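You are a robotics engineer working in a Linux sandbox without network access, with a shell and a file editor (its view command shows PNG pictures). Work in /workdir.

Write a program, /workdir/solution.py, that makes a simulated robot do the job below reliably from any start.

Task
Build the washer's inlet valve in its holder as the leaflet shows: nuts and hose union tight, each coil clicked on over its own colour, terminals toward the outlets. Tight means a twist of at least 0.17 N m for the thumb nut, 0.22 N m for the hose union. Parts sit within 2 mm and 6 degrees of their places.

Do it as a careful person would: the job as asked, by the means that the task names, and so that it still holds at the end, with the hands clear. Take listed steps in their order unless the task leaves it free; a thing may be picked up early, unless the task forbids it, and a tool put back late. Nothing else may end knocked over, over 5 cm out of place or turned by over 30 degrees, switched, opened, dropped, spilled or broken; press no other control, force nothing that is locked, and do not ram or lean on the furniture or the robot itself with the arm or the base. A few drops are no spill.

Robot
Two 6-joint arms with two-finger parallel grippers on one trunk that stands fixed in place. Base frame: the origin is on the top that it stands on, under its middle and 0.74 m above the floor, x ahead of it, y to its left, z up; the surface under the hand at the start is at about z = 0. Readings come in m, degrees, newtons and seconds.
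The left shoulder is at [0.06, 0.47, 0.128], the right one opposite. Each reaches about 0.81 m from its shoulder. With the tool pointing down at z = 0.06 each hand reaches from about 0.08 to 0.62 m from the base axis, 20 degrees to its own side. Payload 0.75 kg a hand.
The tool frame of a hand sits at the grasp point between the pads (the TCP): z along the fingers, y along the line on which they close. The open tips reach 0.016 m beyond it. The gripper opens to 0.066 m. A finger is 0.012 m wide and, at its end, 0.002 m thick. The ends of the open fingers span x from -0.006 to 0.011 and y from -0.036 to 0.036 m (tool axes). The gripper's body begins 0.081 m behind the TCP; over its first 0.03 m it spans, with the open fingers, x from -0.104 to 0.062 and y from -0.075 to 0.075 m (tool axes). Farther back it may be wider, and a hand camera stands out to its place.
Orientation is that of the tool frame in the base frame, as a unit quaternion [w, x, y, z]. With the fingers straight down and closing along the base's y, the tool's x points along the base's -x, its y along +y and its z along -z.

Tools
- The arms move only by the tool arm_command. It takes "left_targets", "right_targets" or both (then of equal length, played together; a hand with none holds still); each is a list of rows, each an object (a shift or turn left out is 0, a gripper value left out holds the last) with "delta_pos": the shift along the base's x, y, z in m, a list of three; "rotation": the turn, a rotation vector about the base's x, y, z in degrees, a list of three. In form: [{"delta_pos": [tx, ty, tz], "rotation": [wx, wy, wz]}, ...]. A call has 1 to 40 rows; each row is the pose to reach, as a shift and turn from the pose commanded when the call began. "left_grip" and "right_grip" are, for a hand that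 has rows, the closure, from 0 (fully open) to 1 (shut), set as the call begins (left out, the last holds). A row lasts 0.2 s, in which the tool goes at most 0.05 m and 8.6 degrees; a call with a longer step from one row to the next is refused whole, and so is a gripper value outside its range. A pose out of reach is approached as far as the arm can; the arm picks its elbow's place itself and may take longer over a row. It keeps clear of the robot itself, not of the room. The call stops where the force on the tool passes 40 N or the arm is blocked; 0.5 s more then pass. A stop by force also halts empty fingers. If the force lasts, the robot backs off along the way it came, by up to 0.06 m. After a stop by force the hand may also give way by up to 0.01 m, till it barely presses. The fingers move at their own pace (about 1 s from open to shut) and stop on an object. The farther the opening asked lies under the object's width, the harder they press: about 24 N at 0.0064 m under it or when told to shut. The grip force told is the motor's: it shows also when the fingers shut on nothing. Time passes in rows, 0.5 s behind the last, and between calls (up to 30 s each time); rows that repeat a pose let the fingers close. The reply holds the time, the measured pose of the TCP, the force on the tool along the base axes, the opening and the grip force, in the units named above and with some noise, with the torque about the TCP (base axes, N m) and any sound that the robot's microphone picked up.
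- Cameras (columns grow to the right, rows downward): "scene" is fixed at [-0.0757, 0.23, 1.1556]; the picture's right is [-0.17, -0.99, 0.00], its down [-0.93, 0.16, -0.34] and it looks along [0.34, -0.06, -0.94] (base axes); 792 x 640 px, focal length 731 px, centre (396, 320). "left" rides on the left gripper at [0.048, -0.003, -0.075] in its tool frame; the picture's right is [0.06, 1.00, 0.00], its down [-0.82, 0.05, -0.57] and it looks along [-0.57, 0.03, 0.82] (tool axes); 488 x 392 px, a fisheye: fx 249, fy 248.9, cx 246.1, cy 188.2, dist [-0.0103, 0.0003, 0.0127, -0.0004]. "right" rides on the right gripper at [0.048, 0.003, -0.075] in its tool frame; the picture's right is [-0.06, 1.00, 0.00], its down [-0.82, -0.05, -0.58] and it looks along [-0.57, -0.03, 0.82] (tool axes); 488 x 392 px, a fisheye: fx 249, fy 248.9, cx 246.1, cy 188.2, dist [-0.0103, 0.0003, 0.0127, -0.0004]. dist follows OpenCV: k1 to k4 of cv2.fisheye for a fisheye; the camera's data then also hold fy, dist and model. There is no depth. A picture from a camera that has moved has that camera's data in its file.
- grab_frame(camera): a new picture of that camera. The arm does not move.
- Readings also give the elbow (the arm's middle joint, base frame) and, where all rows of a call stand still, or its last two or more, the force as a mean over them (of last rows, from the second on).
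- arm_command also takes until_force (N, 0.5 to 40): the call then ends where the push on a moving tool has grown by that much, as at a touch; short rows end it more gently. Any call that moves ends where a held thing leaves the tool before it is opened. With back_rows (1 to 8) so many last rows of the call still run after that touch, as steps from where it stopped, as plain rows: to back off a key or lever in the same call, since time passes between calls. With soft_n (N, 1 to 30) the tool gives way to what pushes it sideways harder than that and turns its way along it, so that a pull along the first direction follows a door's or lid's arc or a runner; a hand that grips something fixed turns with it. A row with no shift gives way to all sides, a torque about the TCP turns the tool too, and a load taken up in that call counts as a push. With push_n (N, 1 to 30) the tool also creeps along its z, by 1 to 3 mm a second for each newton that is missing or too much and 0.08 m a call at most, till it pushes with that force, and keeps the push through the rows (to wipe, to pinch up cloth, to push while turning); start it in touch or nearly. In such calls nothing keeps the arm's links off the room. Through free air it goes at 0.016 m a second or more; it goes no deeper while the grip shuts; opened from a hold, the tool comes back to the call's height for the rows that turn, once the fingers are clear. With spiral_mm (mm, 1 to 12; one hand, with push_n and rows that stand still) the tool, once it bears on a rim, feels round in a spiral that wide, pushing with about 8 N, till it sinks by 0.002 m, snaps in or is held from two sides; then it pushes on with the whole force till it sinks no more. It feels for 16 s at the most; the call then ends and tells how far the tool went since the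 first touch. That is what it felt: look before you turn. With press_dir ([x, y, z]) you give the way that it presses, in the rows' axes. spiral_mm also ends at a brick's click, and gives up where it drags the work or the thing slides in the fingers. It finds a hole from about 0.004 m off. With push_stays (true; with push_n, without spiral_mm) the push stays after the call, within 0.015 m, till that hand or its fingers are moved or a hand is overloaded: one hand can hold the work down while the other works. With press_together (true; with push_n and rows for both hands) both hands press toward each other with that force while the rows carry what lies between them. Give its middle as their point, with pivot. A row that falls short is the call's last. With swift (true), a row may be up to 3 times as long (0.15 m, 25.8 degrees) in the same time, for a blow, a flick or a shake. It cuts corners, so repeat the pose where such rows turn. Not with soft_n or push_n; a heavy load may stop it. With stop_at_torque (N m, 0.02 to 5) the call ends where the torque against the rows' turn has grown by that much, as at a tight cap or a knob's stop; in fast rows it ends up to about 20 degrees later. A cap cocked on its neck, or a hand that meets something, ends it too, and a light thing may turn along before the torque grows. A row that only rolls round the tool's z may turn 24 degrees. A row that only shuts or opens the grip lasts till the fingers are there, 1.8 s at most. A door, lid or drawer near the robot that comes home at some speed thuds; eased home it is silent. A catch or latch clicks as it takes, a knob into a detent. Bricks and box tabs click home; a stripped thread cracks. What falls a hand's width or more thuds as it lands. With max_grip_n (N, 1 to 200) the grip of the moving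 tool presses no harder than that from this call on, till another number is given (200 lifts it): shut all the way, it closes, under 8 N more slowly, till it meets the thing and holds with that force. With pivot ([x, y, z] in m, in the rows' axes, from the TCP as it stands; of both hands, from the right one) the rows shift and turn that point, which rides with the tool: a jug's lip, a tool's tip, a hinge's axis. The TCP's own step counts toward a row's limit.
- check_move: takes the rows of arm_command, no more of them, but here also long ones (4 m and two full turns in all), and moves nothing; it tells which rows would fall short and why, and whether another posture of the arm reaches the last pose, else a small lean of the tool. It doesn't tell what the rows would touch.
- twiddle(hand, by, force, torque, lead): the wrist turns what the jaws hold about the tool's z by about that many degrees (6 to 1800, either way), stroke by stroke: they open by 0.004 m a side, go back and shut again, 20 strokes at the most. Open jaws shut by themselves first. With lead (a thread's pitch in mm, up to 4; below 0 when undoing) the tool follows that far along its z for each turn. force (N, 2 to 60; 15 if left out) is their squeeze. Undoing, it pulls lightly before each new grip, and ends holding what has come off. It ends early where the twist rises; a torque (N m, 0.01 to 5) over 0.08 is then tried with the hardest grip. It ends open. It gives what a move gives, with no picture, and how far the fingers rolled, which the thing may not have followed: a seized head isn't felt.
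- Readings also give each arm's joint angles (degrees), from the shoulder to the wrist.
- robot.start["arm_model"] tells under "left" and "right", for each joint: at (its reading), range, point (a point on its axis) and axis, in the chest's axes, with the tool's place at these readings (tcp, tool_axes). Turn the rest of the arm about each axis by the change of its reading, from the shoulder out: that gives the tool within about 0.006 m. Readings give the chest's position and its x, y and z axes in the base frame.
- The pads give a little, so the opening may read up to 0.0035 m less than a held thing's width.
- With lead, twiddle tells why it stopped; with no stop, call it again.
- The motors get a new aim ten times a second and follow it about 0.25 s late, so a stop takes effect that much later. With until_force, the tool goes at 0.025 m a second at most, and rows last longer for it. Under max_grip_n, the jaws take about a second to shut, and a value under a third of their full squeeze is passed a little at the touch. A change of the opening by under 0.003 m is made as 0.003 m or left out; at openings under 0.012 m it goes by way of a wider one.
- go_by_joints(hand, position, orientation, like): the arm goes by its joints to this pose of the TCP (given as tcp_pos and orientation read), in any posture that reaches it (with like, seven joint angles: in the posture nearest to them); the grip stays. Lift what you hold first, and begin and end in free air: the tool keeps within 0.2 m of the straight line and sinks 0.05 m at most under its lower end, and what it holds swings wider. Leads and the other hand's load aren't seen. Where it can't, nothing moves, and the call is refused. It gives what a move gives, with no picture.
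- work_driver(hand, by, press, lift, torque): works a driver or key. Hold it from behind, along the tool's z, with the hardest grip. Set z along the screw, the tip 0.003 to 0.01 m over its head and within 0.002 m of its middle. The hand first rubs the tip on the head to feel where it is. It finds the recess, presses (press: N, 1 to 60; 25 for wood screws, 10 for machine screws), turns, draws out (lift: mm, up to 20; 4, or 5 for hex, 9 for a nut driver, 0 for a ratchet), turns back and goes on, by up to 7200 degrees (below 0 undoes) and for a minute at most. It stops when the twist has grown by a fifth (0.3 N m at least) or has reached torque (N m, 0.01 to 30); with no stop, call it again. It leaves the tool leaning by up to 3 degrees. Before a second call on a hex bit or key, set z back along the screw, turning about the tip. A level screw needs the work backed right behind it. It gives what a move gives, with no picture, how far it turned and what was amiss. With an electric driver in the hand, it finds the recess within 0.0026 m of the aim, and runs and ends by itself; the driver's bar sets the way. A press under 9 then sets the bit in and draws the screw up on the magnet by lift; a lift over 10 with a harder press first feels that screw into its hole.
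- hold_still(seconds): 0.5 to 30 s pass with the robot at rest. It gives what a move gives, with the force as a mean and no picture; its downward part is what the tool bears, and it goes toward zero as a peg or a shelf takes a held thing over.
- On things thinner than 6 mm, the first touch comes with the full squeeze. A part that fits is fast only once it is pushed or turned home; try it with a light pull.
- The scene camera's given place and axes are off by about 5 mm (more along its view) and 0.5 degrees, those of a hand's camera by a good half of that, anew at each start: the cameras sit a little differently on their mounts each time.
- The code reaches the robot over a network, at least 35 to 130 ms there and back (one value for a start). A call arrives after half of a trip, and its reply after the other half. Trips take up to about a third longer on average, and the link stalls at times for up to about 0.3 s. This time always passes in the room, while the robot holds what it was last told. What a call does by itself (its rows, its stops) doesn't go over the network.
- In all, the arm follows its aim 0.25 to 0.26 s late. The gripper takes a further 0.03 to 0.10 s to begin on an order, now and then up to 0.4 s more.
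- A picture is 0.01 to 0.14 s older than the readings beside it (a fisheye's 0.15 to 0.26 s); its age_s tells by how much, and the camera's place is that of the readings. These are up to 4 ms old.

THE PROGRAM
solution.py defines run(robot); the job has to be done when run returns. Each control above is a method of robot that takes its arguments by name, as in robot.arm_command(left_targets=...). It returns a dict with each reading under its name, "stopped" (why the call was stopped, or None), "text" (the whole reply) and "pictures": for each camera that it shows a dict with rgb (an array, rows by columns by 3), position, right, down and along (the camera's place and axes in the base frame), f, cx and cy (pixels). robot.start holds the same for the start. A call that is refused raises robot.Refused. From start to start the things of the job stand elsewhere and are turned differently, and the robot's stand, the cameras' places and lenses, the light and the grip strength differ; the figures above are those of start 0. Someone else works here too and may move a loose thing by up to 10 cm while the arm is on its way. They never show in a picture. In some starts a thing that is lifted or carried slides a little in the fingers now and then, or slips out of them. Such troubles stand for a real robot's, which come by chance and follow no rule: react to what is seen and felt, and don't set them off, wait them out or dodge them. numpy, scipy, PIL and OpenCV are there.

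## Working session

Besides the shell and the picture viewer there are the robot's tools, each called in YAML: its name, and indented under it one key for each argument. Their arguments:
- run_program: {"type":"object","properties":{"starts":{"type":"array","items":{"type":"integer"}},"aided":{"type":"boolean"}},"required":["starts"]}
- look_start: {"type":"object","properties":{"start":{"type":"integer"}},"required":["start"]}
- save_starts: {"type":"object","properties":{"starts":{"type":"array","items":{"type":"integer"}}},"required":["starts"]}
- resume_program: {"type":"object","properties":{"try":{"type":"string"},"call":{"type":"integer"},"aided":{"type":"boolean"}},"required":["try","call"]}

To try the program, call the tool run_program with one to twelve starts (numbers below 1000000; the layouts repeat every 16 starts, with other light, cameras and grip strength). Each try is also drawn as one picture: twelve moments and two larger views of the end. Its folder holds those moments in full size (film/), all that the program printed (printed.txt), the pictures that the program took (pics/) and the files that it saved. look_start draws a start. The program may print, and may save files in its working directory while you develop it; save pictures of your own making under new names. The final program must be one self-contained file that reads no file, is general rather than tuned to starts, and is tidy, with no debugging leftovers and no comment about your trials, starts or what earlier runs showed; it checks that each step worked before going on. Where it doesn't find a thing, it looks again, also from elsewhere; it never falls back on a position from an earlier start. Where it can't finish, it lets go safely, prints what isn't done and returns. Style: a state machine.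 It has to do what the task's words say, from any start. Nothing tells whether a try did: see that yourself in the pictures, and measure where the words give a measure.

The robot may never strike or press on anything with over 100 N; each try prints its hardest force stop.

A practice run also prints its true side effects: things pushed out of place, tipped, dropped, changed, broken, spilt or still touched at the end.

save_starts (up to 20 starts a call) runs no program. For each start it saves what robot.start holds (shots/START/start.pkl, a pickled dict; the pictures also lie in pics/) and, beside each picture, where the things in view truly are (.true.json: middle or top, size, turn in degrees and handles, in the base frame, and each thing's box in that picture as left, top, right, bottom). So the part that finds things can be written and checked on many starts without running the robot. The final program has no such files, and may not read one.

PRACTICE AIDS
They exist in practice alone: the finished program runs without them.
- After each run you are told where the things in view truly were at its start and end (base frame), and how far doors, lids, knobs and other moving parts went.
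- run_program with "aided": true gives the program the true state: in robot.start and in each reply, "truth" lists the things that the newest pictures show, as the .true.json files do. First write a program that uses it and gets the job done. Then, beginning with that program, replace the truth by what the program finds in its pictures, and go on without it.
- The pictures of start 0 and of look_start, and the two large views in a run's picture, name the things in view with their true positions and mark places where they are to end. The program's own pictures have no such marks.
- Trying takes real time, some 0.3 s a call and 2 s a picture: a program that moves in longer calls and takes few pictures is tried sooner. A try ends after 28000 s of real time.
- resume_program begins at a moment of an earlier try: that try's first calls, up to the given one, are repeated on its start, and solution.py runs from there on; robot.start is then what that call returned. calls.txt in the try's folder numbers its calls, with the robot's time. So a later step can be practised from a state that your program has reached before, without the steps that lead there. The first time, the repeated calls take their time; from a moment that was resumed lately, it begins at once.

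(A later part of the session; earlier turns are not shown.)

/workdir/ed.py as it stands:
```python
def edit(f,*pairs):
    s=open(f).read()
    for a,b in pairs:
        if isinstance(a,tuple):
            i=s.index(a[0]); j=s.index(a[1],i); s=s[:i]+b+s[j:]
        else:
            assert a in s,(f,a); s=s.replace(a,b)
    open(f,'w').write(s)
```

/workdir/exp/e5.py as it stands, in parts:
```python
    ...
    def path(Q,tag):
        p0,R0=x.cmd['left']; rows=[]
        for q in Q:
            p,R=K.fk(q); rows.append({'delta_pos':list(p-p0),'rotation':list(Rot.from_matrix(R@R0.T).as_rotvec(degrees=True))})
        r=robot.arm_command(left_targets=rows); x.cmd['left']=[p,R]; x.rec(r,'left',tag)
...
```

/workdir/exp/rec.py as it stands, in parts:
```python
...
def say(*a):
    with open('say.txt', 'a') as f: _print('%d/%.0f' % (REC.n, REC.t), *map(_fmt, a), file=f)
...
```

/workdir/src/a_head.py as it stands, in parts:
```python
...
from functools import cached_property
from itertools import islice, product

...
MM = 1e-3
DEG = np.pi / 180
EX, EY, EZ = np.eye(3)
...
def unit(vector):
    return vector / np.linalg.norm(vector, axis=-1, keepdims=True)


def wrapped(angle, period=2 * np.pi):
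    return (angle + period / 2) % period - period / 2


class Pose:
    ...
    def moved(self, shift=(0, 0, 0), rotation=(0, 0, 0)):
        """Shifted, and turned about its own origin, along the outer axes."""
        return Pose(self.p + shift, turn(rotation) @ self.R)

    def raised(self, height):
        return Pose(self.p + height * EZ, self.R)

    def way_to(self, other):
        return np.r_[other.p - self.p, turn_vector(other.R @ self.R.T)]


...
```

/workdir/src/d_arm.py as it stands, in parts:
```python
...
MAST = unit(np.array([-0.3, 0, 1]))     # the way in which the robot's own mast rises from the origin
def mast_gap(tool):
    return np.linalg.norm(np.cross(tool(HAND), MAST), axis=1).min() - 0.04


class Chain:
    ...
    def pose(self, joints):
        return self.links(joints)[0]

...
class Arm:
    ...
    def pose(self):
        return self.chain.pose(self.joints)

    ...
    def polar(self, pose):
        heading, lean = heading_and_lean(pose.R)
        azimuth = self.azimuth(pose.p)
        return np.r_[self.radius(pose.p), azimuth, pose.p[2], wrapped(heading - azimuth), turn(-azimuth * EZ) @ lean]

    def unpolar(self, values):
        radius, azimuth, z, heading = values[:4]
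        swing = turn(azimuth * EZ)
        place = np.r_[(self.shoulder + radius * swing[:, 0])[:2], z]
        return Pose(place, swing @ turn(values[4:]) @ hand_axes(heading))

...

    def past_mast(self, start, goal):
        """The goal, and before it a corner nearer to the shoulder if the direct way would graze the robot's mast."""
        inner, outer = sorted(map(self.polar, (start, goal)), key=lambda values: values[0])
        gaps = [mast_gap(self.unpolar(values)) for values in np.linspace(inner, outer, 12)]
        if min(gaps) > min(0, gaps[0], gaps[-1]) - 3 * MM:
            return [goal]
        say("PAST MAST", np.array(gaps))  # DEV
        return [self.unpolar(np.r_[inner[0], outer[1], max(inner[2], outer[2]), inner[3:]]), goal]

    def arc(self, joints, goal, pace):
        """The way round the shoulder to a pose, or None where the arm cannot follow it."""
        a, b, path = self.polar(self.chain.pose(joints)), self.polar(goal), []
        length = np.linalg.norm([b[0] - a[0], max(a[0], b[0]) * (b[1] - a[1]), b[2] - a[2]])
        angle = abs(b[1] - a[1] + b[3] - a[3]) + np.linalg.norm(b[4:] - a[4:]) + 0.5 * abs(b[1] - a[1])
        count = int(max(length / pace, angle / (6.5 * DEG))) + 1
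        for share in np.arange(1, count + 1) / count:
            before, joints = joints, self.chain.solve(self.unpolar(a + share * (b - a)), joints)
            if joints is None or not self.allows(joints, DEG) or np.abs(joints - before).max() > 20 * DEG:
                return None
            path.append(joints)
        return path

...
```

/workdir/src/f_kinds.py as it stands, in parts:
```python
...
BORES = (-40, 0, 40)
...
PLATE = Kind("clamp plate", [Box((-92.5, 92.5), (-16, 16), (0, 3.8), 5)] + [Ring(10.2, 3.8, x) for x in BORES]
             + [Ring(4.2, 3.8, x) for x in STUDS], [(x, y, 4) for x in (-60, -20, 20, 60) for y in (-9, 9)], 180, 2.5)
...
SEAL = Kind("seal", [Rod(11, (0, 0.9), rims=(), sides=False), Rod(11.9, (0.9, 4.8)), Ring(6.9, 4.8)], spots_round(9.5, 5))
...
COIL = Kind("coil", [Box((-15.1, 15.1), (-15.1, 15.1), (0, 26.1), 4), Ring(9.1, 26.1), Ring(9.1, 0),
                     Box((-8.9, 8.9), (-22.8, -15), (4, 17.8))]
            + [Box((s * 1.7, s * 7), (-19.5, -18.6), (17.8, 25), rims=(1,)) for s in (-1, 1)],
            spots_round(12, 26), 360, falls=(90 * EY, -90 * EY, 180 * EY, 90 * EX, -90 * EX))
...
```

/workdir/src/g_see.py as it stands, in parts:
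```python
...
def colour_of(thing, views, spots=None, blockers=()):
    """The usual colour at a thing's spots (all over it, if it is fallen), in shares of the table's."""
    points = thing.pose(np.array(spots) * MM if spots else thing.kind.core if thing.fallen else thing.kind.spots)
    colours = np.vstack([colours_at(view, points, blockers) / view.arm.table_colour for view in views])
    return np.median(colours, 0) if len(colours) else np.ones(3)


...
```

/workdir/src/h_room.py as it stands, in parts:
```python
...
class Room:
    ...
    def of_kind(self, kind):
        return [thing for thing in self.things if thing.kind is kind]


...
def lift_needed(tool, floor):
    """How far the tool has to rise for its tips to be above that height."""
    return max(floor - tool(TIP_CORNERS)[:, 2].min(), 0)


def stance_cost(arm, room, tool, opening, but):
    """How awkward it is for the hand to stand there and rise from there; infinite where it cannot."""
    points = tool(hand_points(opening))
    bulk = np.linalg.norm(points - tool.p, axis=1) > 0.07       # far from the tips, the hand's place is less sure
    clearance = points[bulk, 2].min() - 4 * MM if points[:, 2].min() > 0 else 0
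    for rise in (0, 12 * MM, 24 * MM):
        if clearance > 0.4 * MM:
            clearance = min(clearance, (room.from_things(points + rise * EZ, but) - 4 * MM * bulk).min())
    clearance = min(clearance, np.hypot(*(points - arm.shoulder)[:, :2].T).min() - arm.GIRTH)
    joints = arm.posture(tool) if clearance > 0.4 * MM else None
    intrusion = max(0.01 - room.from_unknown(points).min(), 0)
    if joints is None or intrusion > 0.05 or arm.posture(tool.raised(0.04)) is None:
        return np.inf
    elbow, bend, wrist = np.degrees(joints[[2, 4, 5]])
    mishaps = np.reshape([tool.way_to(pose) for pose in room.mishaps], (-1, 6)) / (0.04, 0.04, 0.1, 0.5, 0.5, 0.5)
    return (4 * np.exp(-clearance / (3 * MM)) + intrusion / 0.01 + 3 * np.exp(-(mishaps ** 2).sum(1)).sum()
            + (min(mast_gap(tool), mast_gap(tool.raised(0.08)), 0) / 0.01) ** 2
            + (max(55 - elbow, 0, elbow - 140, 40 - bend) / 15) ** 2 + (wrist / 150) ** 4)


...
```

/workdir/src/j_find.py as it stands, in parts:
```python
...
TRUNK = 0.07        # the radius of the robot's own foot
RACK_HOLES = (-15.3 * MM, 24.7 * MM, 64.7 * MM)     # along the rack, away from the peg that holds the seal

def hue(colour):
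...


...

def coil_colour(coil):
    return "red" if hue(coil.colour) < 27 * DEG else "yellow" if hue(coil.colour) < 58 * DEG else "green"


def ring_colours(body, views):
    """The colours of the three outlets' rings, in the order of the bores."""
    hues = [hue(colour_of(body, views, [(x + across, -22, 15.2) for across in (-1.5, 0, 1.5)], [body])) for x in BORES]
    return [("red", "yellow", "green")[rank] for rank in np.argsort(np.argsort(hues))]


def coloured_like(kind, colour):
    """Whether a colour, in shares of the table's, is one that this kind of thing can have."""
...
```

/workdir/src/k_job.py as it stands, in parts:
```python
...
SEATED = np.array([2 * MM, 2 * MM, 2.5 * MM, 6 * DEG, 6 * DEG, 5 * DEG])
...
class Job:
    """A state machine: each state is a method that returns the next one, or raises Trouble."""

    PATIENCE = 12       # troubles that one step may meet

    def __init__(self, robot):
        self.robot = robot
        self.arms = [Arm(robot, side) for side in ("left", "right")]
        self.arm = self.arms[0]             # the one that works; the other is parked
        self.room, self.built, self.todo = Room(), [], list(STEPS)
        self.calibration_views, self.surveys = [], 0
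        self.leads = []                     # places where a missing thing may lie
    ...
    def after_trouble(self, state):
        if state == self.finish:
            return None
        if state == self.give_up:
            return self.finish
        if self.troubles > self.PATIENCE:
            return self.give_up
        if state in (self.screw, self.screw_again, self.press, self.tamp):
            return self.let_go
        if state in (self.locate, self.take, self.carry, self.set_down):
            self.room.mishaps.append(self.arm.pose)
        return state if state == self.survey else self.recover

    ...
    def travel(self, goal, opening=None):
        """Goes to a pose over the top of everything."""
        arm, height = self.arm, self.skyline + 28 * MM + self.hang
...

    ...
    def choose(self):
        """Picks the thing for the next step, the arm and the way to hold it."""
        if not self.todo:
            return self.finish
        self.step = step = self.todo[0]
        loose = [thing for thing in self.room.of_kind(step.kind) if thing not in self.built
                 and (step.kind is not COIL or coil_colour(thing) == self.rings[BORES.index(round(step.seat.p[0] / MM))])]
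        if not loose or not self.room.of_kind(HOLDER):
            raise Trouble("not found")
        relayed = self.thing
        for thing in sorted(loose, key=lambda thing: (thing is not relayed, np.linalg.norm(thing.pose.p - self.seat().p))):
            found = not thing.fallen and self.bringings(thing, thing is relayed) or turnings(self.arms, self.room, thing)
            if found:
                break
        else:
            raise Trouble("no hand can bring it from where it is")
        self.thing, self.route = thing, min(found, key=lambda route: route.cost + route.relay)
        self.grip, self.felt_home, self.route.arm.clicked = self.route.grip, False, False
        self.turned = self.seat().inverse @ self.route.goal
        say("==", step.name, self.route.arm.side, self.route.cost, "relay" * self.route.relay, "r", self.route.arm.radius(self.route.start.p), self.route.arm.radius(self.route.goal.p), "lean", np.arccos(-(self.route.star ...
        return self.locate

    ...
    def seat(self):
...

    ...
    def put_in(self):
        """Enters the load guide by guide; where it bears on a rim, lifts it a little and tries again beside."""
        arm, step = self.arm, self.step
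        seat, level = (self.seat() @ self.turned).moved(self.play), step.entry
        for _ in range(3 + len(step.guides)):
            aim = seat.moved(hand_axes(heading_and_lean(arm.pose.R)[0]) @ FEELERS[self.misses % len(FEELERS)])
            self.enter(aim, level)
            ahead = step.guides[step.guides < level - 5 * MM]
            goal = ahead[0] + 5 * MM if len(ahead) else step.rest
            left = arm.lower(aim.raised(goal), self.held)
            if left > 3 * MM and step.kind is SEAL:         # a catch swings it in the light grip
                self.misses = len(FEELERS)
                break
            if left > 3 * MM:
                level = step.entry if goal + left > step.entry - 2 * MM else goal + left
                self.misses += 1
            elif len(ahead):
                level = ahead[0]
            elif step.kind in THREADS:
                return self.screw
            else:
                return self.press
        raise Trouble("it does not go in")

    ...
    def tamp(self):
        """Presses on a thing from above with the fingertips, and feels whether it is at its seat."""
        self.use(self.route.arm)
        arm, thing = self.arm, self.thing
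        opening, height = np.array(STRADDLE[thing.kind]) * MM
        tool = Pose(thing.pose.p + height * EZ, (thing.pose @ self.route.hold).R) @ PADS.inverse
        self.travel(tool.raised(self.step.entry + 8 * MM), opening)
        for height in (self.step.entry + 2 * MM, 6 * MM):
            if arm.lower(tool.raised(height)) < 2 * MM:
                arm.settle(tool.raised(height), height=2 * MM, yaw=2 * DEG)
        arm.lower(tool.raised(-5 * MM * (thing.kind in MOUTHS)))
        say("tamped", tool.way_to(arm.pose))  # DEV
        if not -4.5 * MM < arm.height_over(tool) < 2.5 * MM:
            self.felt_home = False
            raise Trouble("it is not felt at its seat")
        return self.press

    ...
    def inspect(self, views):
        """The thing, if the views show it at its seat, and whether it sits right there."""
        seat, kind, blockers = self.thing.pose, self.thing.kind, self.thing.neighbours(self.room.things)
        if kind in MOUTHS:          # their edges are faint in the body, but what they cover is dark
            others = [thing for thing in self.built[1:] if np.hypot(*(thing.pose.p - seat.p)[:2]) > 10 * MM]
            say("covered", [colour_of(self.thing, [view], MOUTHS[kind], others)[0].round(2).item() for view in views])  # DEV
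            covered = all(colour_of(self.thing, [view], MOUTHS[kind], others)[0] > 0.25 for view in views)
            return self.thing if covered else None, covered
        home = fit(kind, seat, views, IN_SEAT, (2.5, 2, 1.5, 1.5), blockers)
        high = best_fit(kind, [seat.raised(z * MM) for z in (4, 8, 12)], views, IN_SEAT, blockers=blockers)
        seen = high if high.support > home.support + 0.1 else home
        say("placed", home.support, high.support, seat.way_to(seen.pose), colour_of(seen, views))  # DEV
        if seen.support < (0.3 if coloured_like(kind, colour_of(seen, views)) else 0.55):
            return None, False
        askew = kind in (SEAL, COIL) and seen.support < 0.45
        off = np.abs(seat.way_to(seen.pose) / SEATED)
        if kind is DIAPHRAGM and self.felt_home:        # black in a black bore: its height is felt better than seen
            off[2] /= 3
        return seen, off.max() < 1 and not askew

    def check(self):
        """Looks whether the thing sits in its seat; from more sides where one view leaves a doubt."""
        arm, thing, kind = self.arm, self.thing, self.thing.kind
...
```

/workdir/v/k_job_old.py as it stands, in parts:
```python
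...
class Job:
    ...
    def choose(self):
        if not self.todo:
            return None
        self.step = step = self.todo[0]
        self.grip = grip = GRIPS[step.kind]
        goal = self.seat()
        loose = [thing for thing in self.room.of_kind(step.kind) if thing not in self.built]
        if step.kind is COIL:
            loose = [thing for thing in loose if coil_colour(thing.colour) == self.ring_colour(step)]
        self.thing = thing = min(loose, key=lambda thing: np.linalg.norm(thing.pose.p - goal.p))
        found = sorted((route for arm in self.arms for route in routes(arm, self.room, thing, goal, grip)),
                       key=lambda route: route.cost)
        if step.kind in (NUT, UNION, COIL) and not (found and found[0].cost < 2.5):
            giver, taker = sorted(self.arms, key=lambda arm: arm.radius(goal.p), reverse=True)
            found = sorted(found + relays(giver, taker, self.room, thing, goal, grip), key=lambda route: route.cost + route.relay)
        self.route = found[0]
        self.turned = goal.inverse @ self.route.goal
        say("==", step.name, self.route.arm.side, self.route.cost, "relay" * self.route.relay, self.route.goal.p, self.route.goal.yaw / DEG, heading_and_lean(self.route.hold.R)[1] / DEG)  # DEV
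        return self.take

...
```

```bash
cd /workdir && echo 65; grep -B8 -A22 "seal: the fingers" runs/041_start65/say.txt | cut -c1-170; echo 67; grep -B4 -A14 "no longer where" runs/041_start67/say.txt | cut -c1-170;  sed -n '/== left coil/,$p' runs/041_start67/say.txt | grep -v "cand\|hover\|dip\|down" | cut -c1-170 | head -70
```

```text
65
760/1301 == seal right 1.94 relay r 0.29 0.48 lean 0.001682 0 tilt 0.001682 0
764/1311 look seal [ 149.  -193.2   22. ] y60.0 s0.68 [-0.4 2.1 0.1 | 0.0 -0.0 0.0]
775/1324 gripped 7 0.023 11.50 0.63 True [0.2 0.6 -0.0 | 0.0 -0.0 -0.0] [-0.3 -0.0 0.2 | -0.0 -1.1 0.0]
779/1331 in hand 0.76 0.76 0.023 [-0.5 0.0 0.6 | -0.0 -1.7 0.0] [-0.5 0.0 0.6 | -0.0 -1.7 0.0]
784/1339 down [-0.1 -0.9 0.1 | 0.0 0.1 0.9] [-0.3, -0.7, 7.7]
789/1346 relayed seal [185.5  -3.1  -0. ] y90.3 s0.84 [-0.5 -1.1 -0.0 | 0.0 -0.0 0.0]
789/1346 == seal left 1.71  r 0.49 0.49 lean 0.002202 0.03939 tilt 0.002202 0.03939
793/1358 look seal [186.1  -2.9  -0.1] y-89.7 s0.78 [0.6 0.2 -0.1 | 0.0 0.0 0.0]
798/1363 !! seal: the fingers did not get it
814/1395    cand seal [187.1  -3.1   0. ] y-0.0 s0.86 0.0003078 0.91 [2.22 0.85 0.38]
814/1395    cand seal [187.1  -3.1  -0. ] y-0.0 s0.86 0.29 0.86 [2.22 0.85 0.38]
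814/1395 found seal [187.1  -3.1   0. ] y-0.0 s0.86
814/1395 == seal left 1.74  r 0.49 0.49 lean 0.0003078 0.03939 tilt 0.0003078 0.03939
818/1410 look seal [186.9  -3.    0. ] y-15.0 s0.85 [-0.1 0.1 0.0 | -0.0 -0.0 -0.0]
826/1420 gripped 4 0.0203 2.70 0.71 True [-0.3 0.3 -0.0 | -0.0 0.0 -0.0] [-0.5 0.1 1.0 | 0.0 -1.2 -0.0]
830/1427 in hand 0.57 0.60 0.0203 [-0.1 0.1 0.3 | 0.0 -0.5 -0.0] [-0.9 0.1 1.7 | 0.0 -12.5 -0.0]
830/1427 body 0.67 [0.3 0.3 -0.0 | -0.0 -0.0 -0.4]
830/1427 play 0.61 [ 0.48 -0.42 -0.  ]
838/1437 hover 7 [0.0 0.1 14.9 | -0.1 -0.1 -0.0]
839/1439 dip [-0.7 0.5 7.1 | 0.6 0.5 0.0] [0.5, 1.0, -0.1]
843/1446 down [-0.6 -0.0 -0.2 | -0.1 0.2 0.1] [-3.3, 5.3, 4.3]
849/1452 placed 0.76 0.57 [-0.5 0.1 0.7 | -0.7 -0.8 -0.0] [1.67 0.56 0.28]
849/1452 == hose union right 0.39 relay r 0.41 0.49 lean 0.03781 0 tilt 0.03781 0
853/1462 look hose union [ 380.3 -219.7   -0.1] y45.0 s0.66 [-0.1 -0.2 0.2 | -0.0 0.0 -0.0]
857/1466 gripped 0 0.0344 29.40 0.62 True [0.1 0.1 0.1 | 0.0 -0.0 0.0] [0.0 0.0 -0.5 | 0.1 -0.5 -0.0]
861/1475 in hand 0.61 0.61 0.0344 [0.2 0.1 -0.4 | -0.1 -0.2 -0.0] [0.2 0.1 -0.4 | -0.1 -0.2 -0.0]
866/1483 down [0.2 2.1 0.0 | 0.3 -0.0 -0.0] [-1.0, -2.6, 6.8]
871/1490 relayed hose union [174.7  12.4   0.1] y89.9 s0.70 [0.7 2.4 0.1 | -0.0 0.0 -0.0]
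871/1490 == hose union left 0.39  r 0.47 0.49 lean 0.02557 0.03883 tilt 0.02557 0.03883
875/1501 look hose union [175.   12.8   0.3] y-75.1 s0.58 [0.3 0.5 0.2 | -0.0 0.0 -0.0]
881/1508 gripped 2 0.035 29.30 0.46 True [0.1 0.0 0.1 | -0.0 -0.0 0.0] [-0.2 0.0 -0.5 | -0.0 -0.8 0.0]
67
146/292 placed 0.62 0.62 [0.6 0.1 0.1 | 0.0 -0.4 0.0] [2.14 1.6  1.19]
146/292 rings ['red', 'yellow', 'green']
146/292 == left diaphragm left 2.68  r 0.28 0.42 lean 0.008232 0.0383 tilt 0.008232 0.0383
149/301 look diaphragm [228.8 247.6   0. ] y-30.0 s0.00 [2.6 2.8 -0.0 | 0.0 0.0 -0.0]
149/301 !! left diaphragm: it is no longer where it was
164/329    cand diaphragm [263.3 312.   -0. ] y-0.0 s0.68 0.0008688 0.73 [0.1  0.13 0.18]
164/329    cand diaphragm [263.3 312.    0. ] y-0.0 s0.69 1.88 0.69 [0.11 0.13 0.18]
164/329 found diaphragm [263.3 312.   -0. ] y-0.0 s0.68
164/329 == left diaphragm left 2.69  r 0.26 0.42 lean 0.01082 0.0383 tilt 0.01082 0.0383
167/347 look diaphragm [182.5 238.4  -0. ] y-105.0 s0.73 [0.2 -0.3 -0.0 | -0.0 0.0 0.0]
171/351 gripped 0 0.0065 8.20 0.51 True [0.2 -0.3 -0.0 | -0.0 -0.0 0.0] [-0.3 0.0 0.5 | 0.0 -1.7 -0.0]
175/359 in hand 0.56 0.62 0.0065 [-0.4 -0.0 0.9 | 0.0 -1.1 -0.0] [-1.8 0.0 4.6 | -0.0 -9.9 0.0]
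175/359 body 0.49 [0.1 0.1 0.0 | 0.0 -0.0 0.2]
177/362 hover 1 [0.6 -0.5 12.0 | -0.3 -0.1 -0.1]
179/365 dip [0.5 0.2 5.3 | 0.6 0.4 -0.2] [-2.1, 2.5, 0.0]
183/372 down [0.7 -0.5 -0.7 | 0.1 -0.1 0.1] [-0.8, 0.3, 6.0]
189/379 placed 0.73 0.46 [0.1 0.2 0.9 | -1.1 0.0 0.0] [0.16 0.14 0.14]
189/379 == middle diaphragm left 2.68  r 0.26 0.45 lean 0.0008688 0.03735 tilt 0.0008688 0.03735
192/387 look diaphragm [263.2 312.4  -0. ] y-15.0 s0.70 [-0.1 0.5 -0.0 | 0.0 -0.0 0.0]
997/1720 == left coil right 2.30 relay r 0.35 0.48 lean 0.002233 0 tilt 0.002233 0
1001/1729 look coil [ 326.3 -247.8   -0.1] y-104.2 s0.87 [0.4 0.3 0.0 | 0.0 0.0 -0.1]
1007/1736 gripped 2 0.0293 29.20 0.84 True [0.2 0.2 -0.1 | 0.0 0.0 0.1] [-0.0 0.0 0.2 | 0.0 0.2 0.0]
1009/1740 !! left coil: it slipped out of the fingers
1024/1765 brass [0.36 0.29 0.15 0.19 0.25 0.24 0.24 0.27 0.2  0.18 0.23 0.23]
1024/1765 found coil [ 356.8 -224.8   -0. ] y-99.7 s0.80
1024/1765 == left coil right 2.58 relay r 0.38 0.48 lean 0.0001176 0 tilt 0.0001176 0
1027/1795 look coil [ 357.1 -224.7   -0. ] y-100.1 s0.88 [0.2 0.1 -0.0 | 0.0 0.0 -0.4]
1032/1800 gripped 1 0.0293 29.40 0.86 True [0.1 0.3 -0.1 | 0.0 0.0 0.0] [0.0 0.0 0.2 | -0.0 0.1 0.0]
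1036/1809 in hand 0.86 0.86 0.0293 [-0.0 -0.0 0.1 | -0.0 -0.0 0.0] [-0.0 -0.0 0.1 | -0.0 -0.0 0.0]
1046/1825 relayed coil [162.8  -2.2   0. ] y-89.8 s0.86 [0.8 -0.2 0.0 | 0.0 -0.0 0.0]
1046/1825 == left coil left 2.22  r 0.48 0.42 lean 0.001575 0.03568 tilt 0.001575 0.03568
1050/1836 look coil [162.8  -2.4   0. ] y-89.7 s0.79 [0.0 -0.2 -0.0 | 0.0 -0.0 0.2]
1056/1843 gripped 2 0.0293 29.00 0.79 True [0.0 0.3 -0.0 | 0.0 -0.0 0.3] [-0.1 0.0 0.1 | -0.0 -0.1 0.0]
1060/1850 in hand 0.42 0.74 0.0293 [-0.1 0.0 3.2 | 0.0 -0.4 -0.1] [-0.1 0.0 3.2 | 0.0 -0.4 -0.1]
1060/1850 SLID
1060/1850 body 0.58 [0.3 -0.2 -0.0 | 0.0 -0.0 0.0]
1077/1874 press True [3.7 0.1 36.9 | 126.1 127.6 -1.2]
1083/1882 placed 0.69 0.64 [0.0 0.1 0.2 | -0.0 -0.2 0.2] [1.91 0.33 0.25]
1083/1882 == right coil right 2.64  r 0.40 0.56 lean 0.01609 0.03412 tilt 0.01609 0.03412
1087/1890 look coil [ 317.4 -159.7   -0.2] y-107.0 s0.88 [0.1 0.1 -0.0 | 0.0 0.0 0.2]
1091/1895 gripped 0 0.0293 29.20 0.84 True [0.1 0.2 0.1 | 0.0 0.0 0.0] [0.1 0.0 -0.2 | 0.0 0.1 0.0]
1093/1899 !! right coil: it slipped out of the fingers
1108/1924 found coil [320.9 -84.2  15.1] y126.7 s0.47
1108/1924 == right coil right 2.54 relay r 0.47 0.32 lean 0.003906 2.091e-06 tilt 89.99 89.99
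1111/1960 look coil [327.1 -84.   15.2] y89.7 s0.45 [6.2 0.2 0.1 | -0.0 -0.0 2.3]
1117/1968 !! right coil: the fingers did not get it
1132/1998 found coil [338.1 -57.7  15.1] y-79.1 s0.77
1132/1998 !! right coil: not found
1239/2214 == right coil right 1.29 relay r 0.50 0.36 lean 40.00 48.00 tilt 90.01 2.01
1243/2232 look coil [338.4 -57.9  15.1] y97.2 s0.64 [0.2 -0.2 -0.0 | 0.0 -0.0 -0.0]
1247/2236 gripped 0 0.0372 29.50 0.49 True [-0.0 0.4 0.1 | 0.0 0.0 0.1] [0.2 0.0 -0.2 | 0.0 0.5 -0.0]
1251/2247 in hand 0.67 0.67 0.0372 [-0.2 0.0 0.4 | 0.0 -0.1 -0.0] [-0.2 0.0 0.4 | 0.0 -0.1 -0.0]
1271/2285 brass [ 0.19  0.24  0.14  0.03  0.05  0.03  0.02  0.02 -0.01  0.16  0.25  0.21]
1271/2285 found coil [ 416.  -386.3   -0.1] y-31.7 s0.80
1271/2285 == right coil right 2.61  r 0.37 0.56 lean 0.007555 0.03412 tilt 0.007555 0.03412
1274/2306 look coil [ 415.8 -386.    -0.2] y-31.7 s0.83 [-0.2 0.2 -0.1 | -0.0 0.0 -0.0]
1279/2311 gripped 1 0.0293 28.90 0.77 True [-0.2 0.3 0.1 | 0.0 -0.0 -0.0] [0.1 -0.0 -0.2 | 0.0 -0.0 0.0]
1283/2321 in hand 0.82 0.82 0.0293 [0.1 0.0 0.1 | -0.0 0.3 0.0] [0.1 0.0 0.1 | -0.0 0.3 0.0]
1283/2321 body 0.68 [0.1 0.0 0.0 | -0.0 -0.0 0.0]
1318/2369 press True [2.8 0.8 34.3 | -126.5 -127.3 -2.1]
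1324/2376 placed 0.66 0.70 [-0.2 0.8 -0.3 | -0.4 0.4 0.2] [0.59 1.28 0.42]
1324/2376 !! The valve is built.
```

```bash
cd /workdir && export OMP_NUM_THREADS=1 OPENBLAS_NUM_THREADS=1; ls runs/041_start67 | tr '\n' ' '; echo; ls runs/041_start63 | tr '\n' ' '; cat > /tmp/e.py <<'EOF'
import sys; sys.path.insert(0,'/workdir')
from ed import edit
edit('src/d_arm.py',
 (('    def past_mast(','    def arc('),'''    def past_mast(self, start, goal, tries=3):
        """The goal, and before it the corners by which the hand keeps off the robot's mast."""
        poses = [self.unpolar(values) for values in np.linspace(self.polar(start), self.polar(goal), 12)]
        gaps = [mast_gap(pose) for pose in poses]
        if not tries or min(gaps) > min(5 * MM, gaps[0], gaps[-1]) - 3 * MM:
            return [goal]
        say("PAST MAST", np.array(gaps))  # DEV
        corner = poses[np.argmin(gaps)]
        middle = corner(-0.1 * EZ)
        while mast_gap(corner) < 20 * MM:
            corner = corner.moved(5 * MM * unit(middle - MAST * middle[2] / MAST[2]))
        return self.past_mast(start, corner, tries - 1) + self.past_mast(corner, goal, tries - 1)

'''))
edit('src/h_room.py',
 ('(min(mast_gap(tool), mast_gap(tool.raised(0.08)), 0) / 0.01) ** 2','min(min(mast_gap(tool), mast_gap(tool.raised(0.11))) / (6 * MM) - 1, 0) ** 2'))
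edit('src/j_find.py',
 (('def coil_colour(','def ring_colours('),'''def by_colour(coils, colours):
    """Shares out these colours among the coils."""
    def mismatch(names):
        return sum(wrapped(hue(coil.colour) - HUES[name]) ** 2 for coil, name in zip(coils, names))

    return dict(zip(min(permutations(colours, len(coils)), key=mismatch), coils))


'''),
 ('''[("red", "yellow", "green")[rank] for''','''[list(HUES)[rank] for'''),
 ('''RACK_HOLES =''','''HUES = {"red": 10 * DEG, "yellow": 43 * DEG, "green": 85 * DEG}      # against the table's colour
RACK_HOLES ='''))
edit('src/a_head.py',('islice, product','islice, permutations, product'))
edit('src/k_job.py',
 ('PATIENCE = 12 ','PATIENCE = 20 '),
 ('''        if state in (self.locate, self.take, self.carry, self.set_down):
            self.room.mishaps.append(self.arm.pose)
''','''        if state in (self.locate, self.take):
            self.room.mishaps.append(self.route.start @ self.route.hold)
'''),
 ('''        loose = [thing for thing in self.room.of_kind(step.kind) if thing not in self.built
                 and (step.kind is not COIL or coil_colour(thing) == self.rings[BORES.index(round(step.seat.p[0] / MM))])]
''','''        loose = [thing for thing in self.room.of_kind(step.kind) if thing not in self.built]
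        if step.kind is COIL:
            colours = [self.rings[BORES.index(round(later.seat.p[0] / MM))] for later in self.todo]
            loose = [coil for colour, coil in by_colour(loose, colours).items() if colour == colours[0]]
'''),
 ('''            if left > 3 * MM:
                level =''','''            if 3 * MM < left < 7 * MM and step.kind is PLATE and not len(ahead):        # it may hang lower than thought
                return self.let_go
            if left > 3 * MM:
                level ='''),
 ('''        self.travel(tool.raised(self.step.entry + 8 * MM), opening)
''','''        tool = tool.raised(lift_needed(tool, thing.pose.p[2] + height))
        self.travel(tool.raised(self.step.entry + 8 * MM), opening)
'''),
 ('''        if seen.support < (0.3 if coloured_like(kind, colour_of(seen, views)) else 0.55):
            return None, False
        askew = kind in (SEAL, COIL) and seen.support < 0.45
        off = np.abs(seat.way_to(seen.pose) / SEATED)
''','''        off = np.abs(seat.way_to(seen.pose) / SEATED)
        if kind is PLATE:       # pale on the pale body: where the views leave a doubt, the fingertips decide
            return seen, self.tamps > 0 or (seen.support > 0.3 and off.max() < 1)
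        if seen.support < (0.3 if coloured_like(kind, colour_of(seen, views)) else 0.55):
            return None, False
        askew = kind in (SEAL, COIL) and seen.support < 0.45
'''))
EOF
python3 /tmp/e.py; grep -h "placed" -B30 runs/041_*/say.txt | grep -A30 "== .* coil" | grep placed | grep -o "\[[0-9. ]*\]$" | python3 -c "
import sys,numpy as np
print(sorted(round(float(np.degrees(np.angle(np.log(np.array(l.strip()[1:-1].split(),float))@np.exp(2j*np.pi*np.arange(3)/3))))) for l in sys.stdin))"
```

```text
calls.txt ck1001_take.pkl ck1083_choose.pkl ck1087_take.pkl ck108_choose.pkl ck112_take.pkl ck131_check.pkl ck1324_choose.pkl ck1_survey.pkl ck239_check.pkl ck273_check.pkl ck308_check.pkl ck336_press.pkl ck339_check.pkl ck377_check.pkl ck410_check.pkl ck451_check.pkl ck505_check.pkl ck636_check.pkl ck639_choose.pkl ck756_check.pkl ck781_check.pkl ck784_choose.pkl ck788_take.pkl ck812_take.pkl ck832_check.pkl ck835_choose.pkl ck839_take.pkl ck859_choose.pkl ck863_take.pkl ck932_check.pkl ck935_choose.pkl ck939_take.pkl ck957_choose.pkl ck961_take.pkl ck994_check.pkl ck997_choose.pkl film.png printed.txt say.txt solution.py 
calls.txt ck1046_check.pkl ck108_choose.pkl ck112_take.pkl ck1162_check.pkl ck1165_choose.pkl ck1190_check.pkl ck1193_choose.pkl ck1197_take.pkl ck1216_choose.pkl ck1220_take.pkl ck1243_check.pkl ck1246_choose.pkl ck1250_take.pkl ck1271_choose.pkl ck1275_take.pkl ck1348_check.pkl ck1351_choose.pkl ck1355_take.pkl ck1374_choose.pkl ck1378_take.pkl ck1416_check.pkl ck1419_choose.pkl ck1423_take.pkl ck1446_choose.pkl ck1450_take.pkl ck1475_check.pkl ck1478_choose.pkl ck1482_take.pkl ck1514_check.pkl ck1517_choose.pkl ck154_check.pkl ck1_survey.pkl ck251_check.pkl ck279_press.pkl ck282_check.pkl ck317_press.pkl ck320_check.pkl ck357_check.pkl ck402_check.pkl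 ck440_check.pkl ck469_check.pkl ck895_check.pkl film.png printed.txt say.txt solution.py [5, 7, 7, 7, 8, 8, 9, 23, 31, 48, 49, 49, 49, 49, 50, 51, 100, 102, 102, 103, 103, 104, 109]
```

```bash
cd /workdir && ls && cat mk.sh && cat exp/x.py && wc -l src/*.py && df -h . && free -m
```

```text
__pycache__
an.py
an5.py
ba.py
cal0.pkl
cal10.pkl
ck.py
dev.py
ds.py
ed.py
ef.py
ef2.py
ef3.py
ef4.py
errfit.py
exp
fs.py
geo.py
gm.py
hh.py
ih.py
ihs.py
jobs
kin.py
mk.sh
mont.py
mount0.pkl
off.py
pics
plot.py
rm.py
rp.py
runs
sc.py
sfm.py
shots
show.py
solution.py
src
src_bak10
src_bak11
src_bak12
src_bak13
src_bak7
src_bak8
src_bak9
st.py
start0
sv.py
t.py
t10.py
t11.py
t12.py
t13.py
t14.py
t15.py
t16.py
t17.py
t18.py
t19.py
t2.py
t20.py
t21.py
t22.py
t23.py
t24.py
t25.py
t3.py
t4.py
t5.py
t6.py
t7.py
t8.py
t9.py
tc.py
tr.py
tt.py
v
zoom.py
#!/bin/bash
cd /workdir
if [ "$1" = final ]; then cat src/*.py | grep -v "# DEV" > solution.py; else (cat src/*.py | sed 's/^def run(robot)/def main(robot)/'; cat exp/rec.py "$@") > solution.py; fi
python3 -m py_compile solution.py
python3 -c "import runpy; runpy.run_path(\"solution.py\")"
Job.PATIENCE = 8
    77 src/a_head.py
   118 src/b_shapes.py
    77 src/c_view.py
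   417 src/d_arm.py
   142 src/e_calib.py
   132 src/f_kinds.py
   177 src/g_see.py
   234 src/h_room.py
    55 src/i_steps.py
   174 src/j_find.py
   587 src/k_job.py
     4 src/z_run.py
  2194 total
Filesystem      Size  Used Avail Use% Mounted on
/dev/vda        252G   13G   69G  16% /
               total        used        free      shared  buff/cache   available
Mem:            3987         373        3489          13         364        3613
Swap:              0           0           0
```

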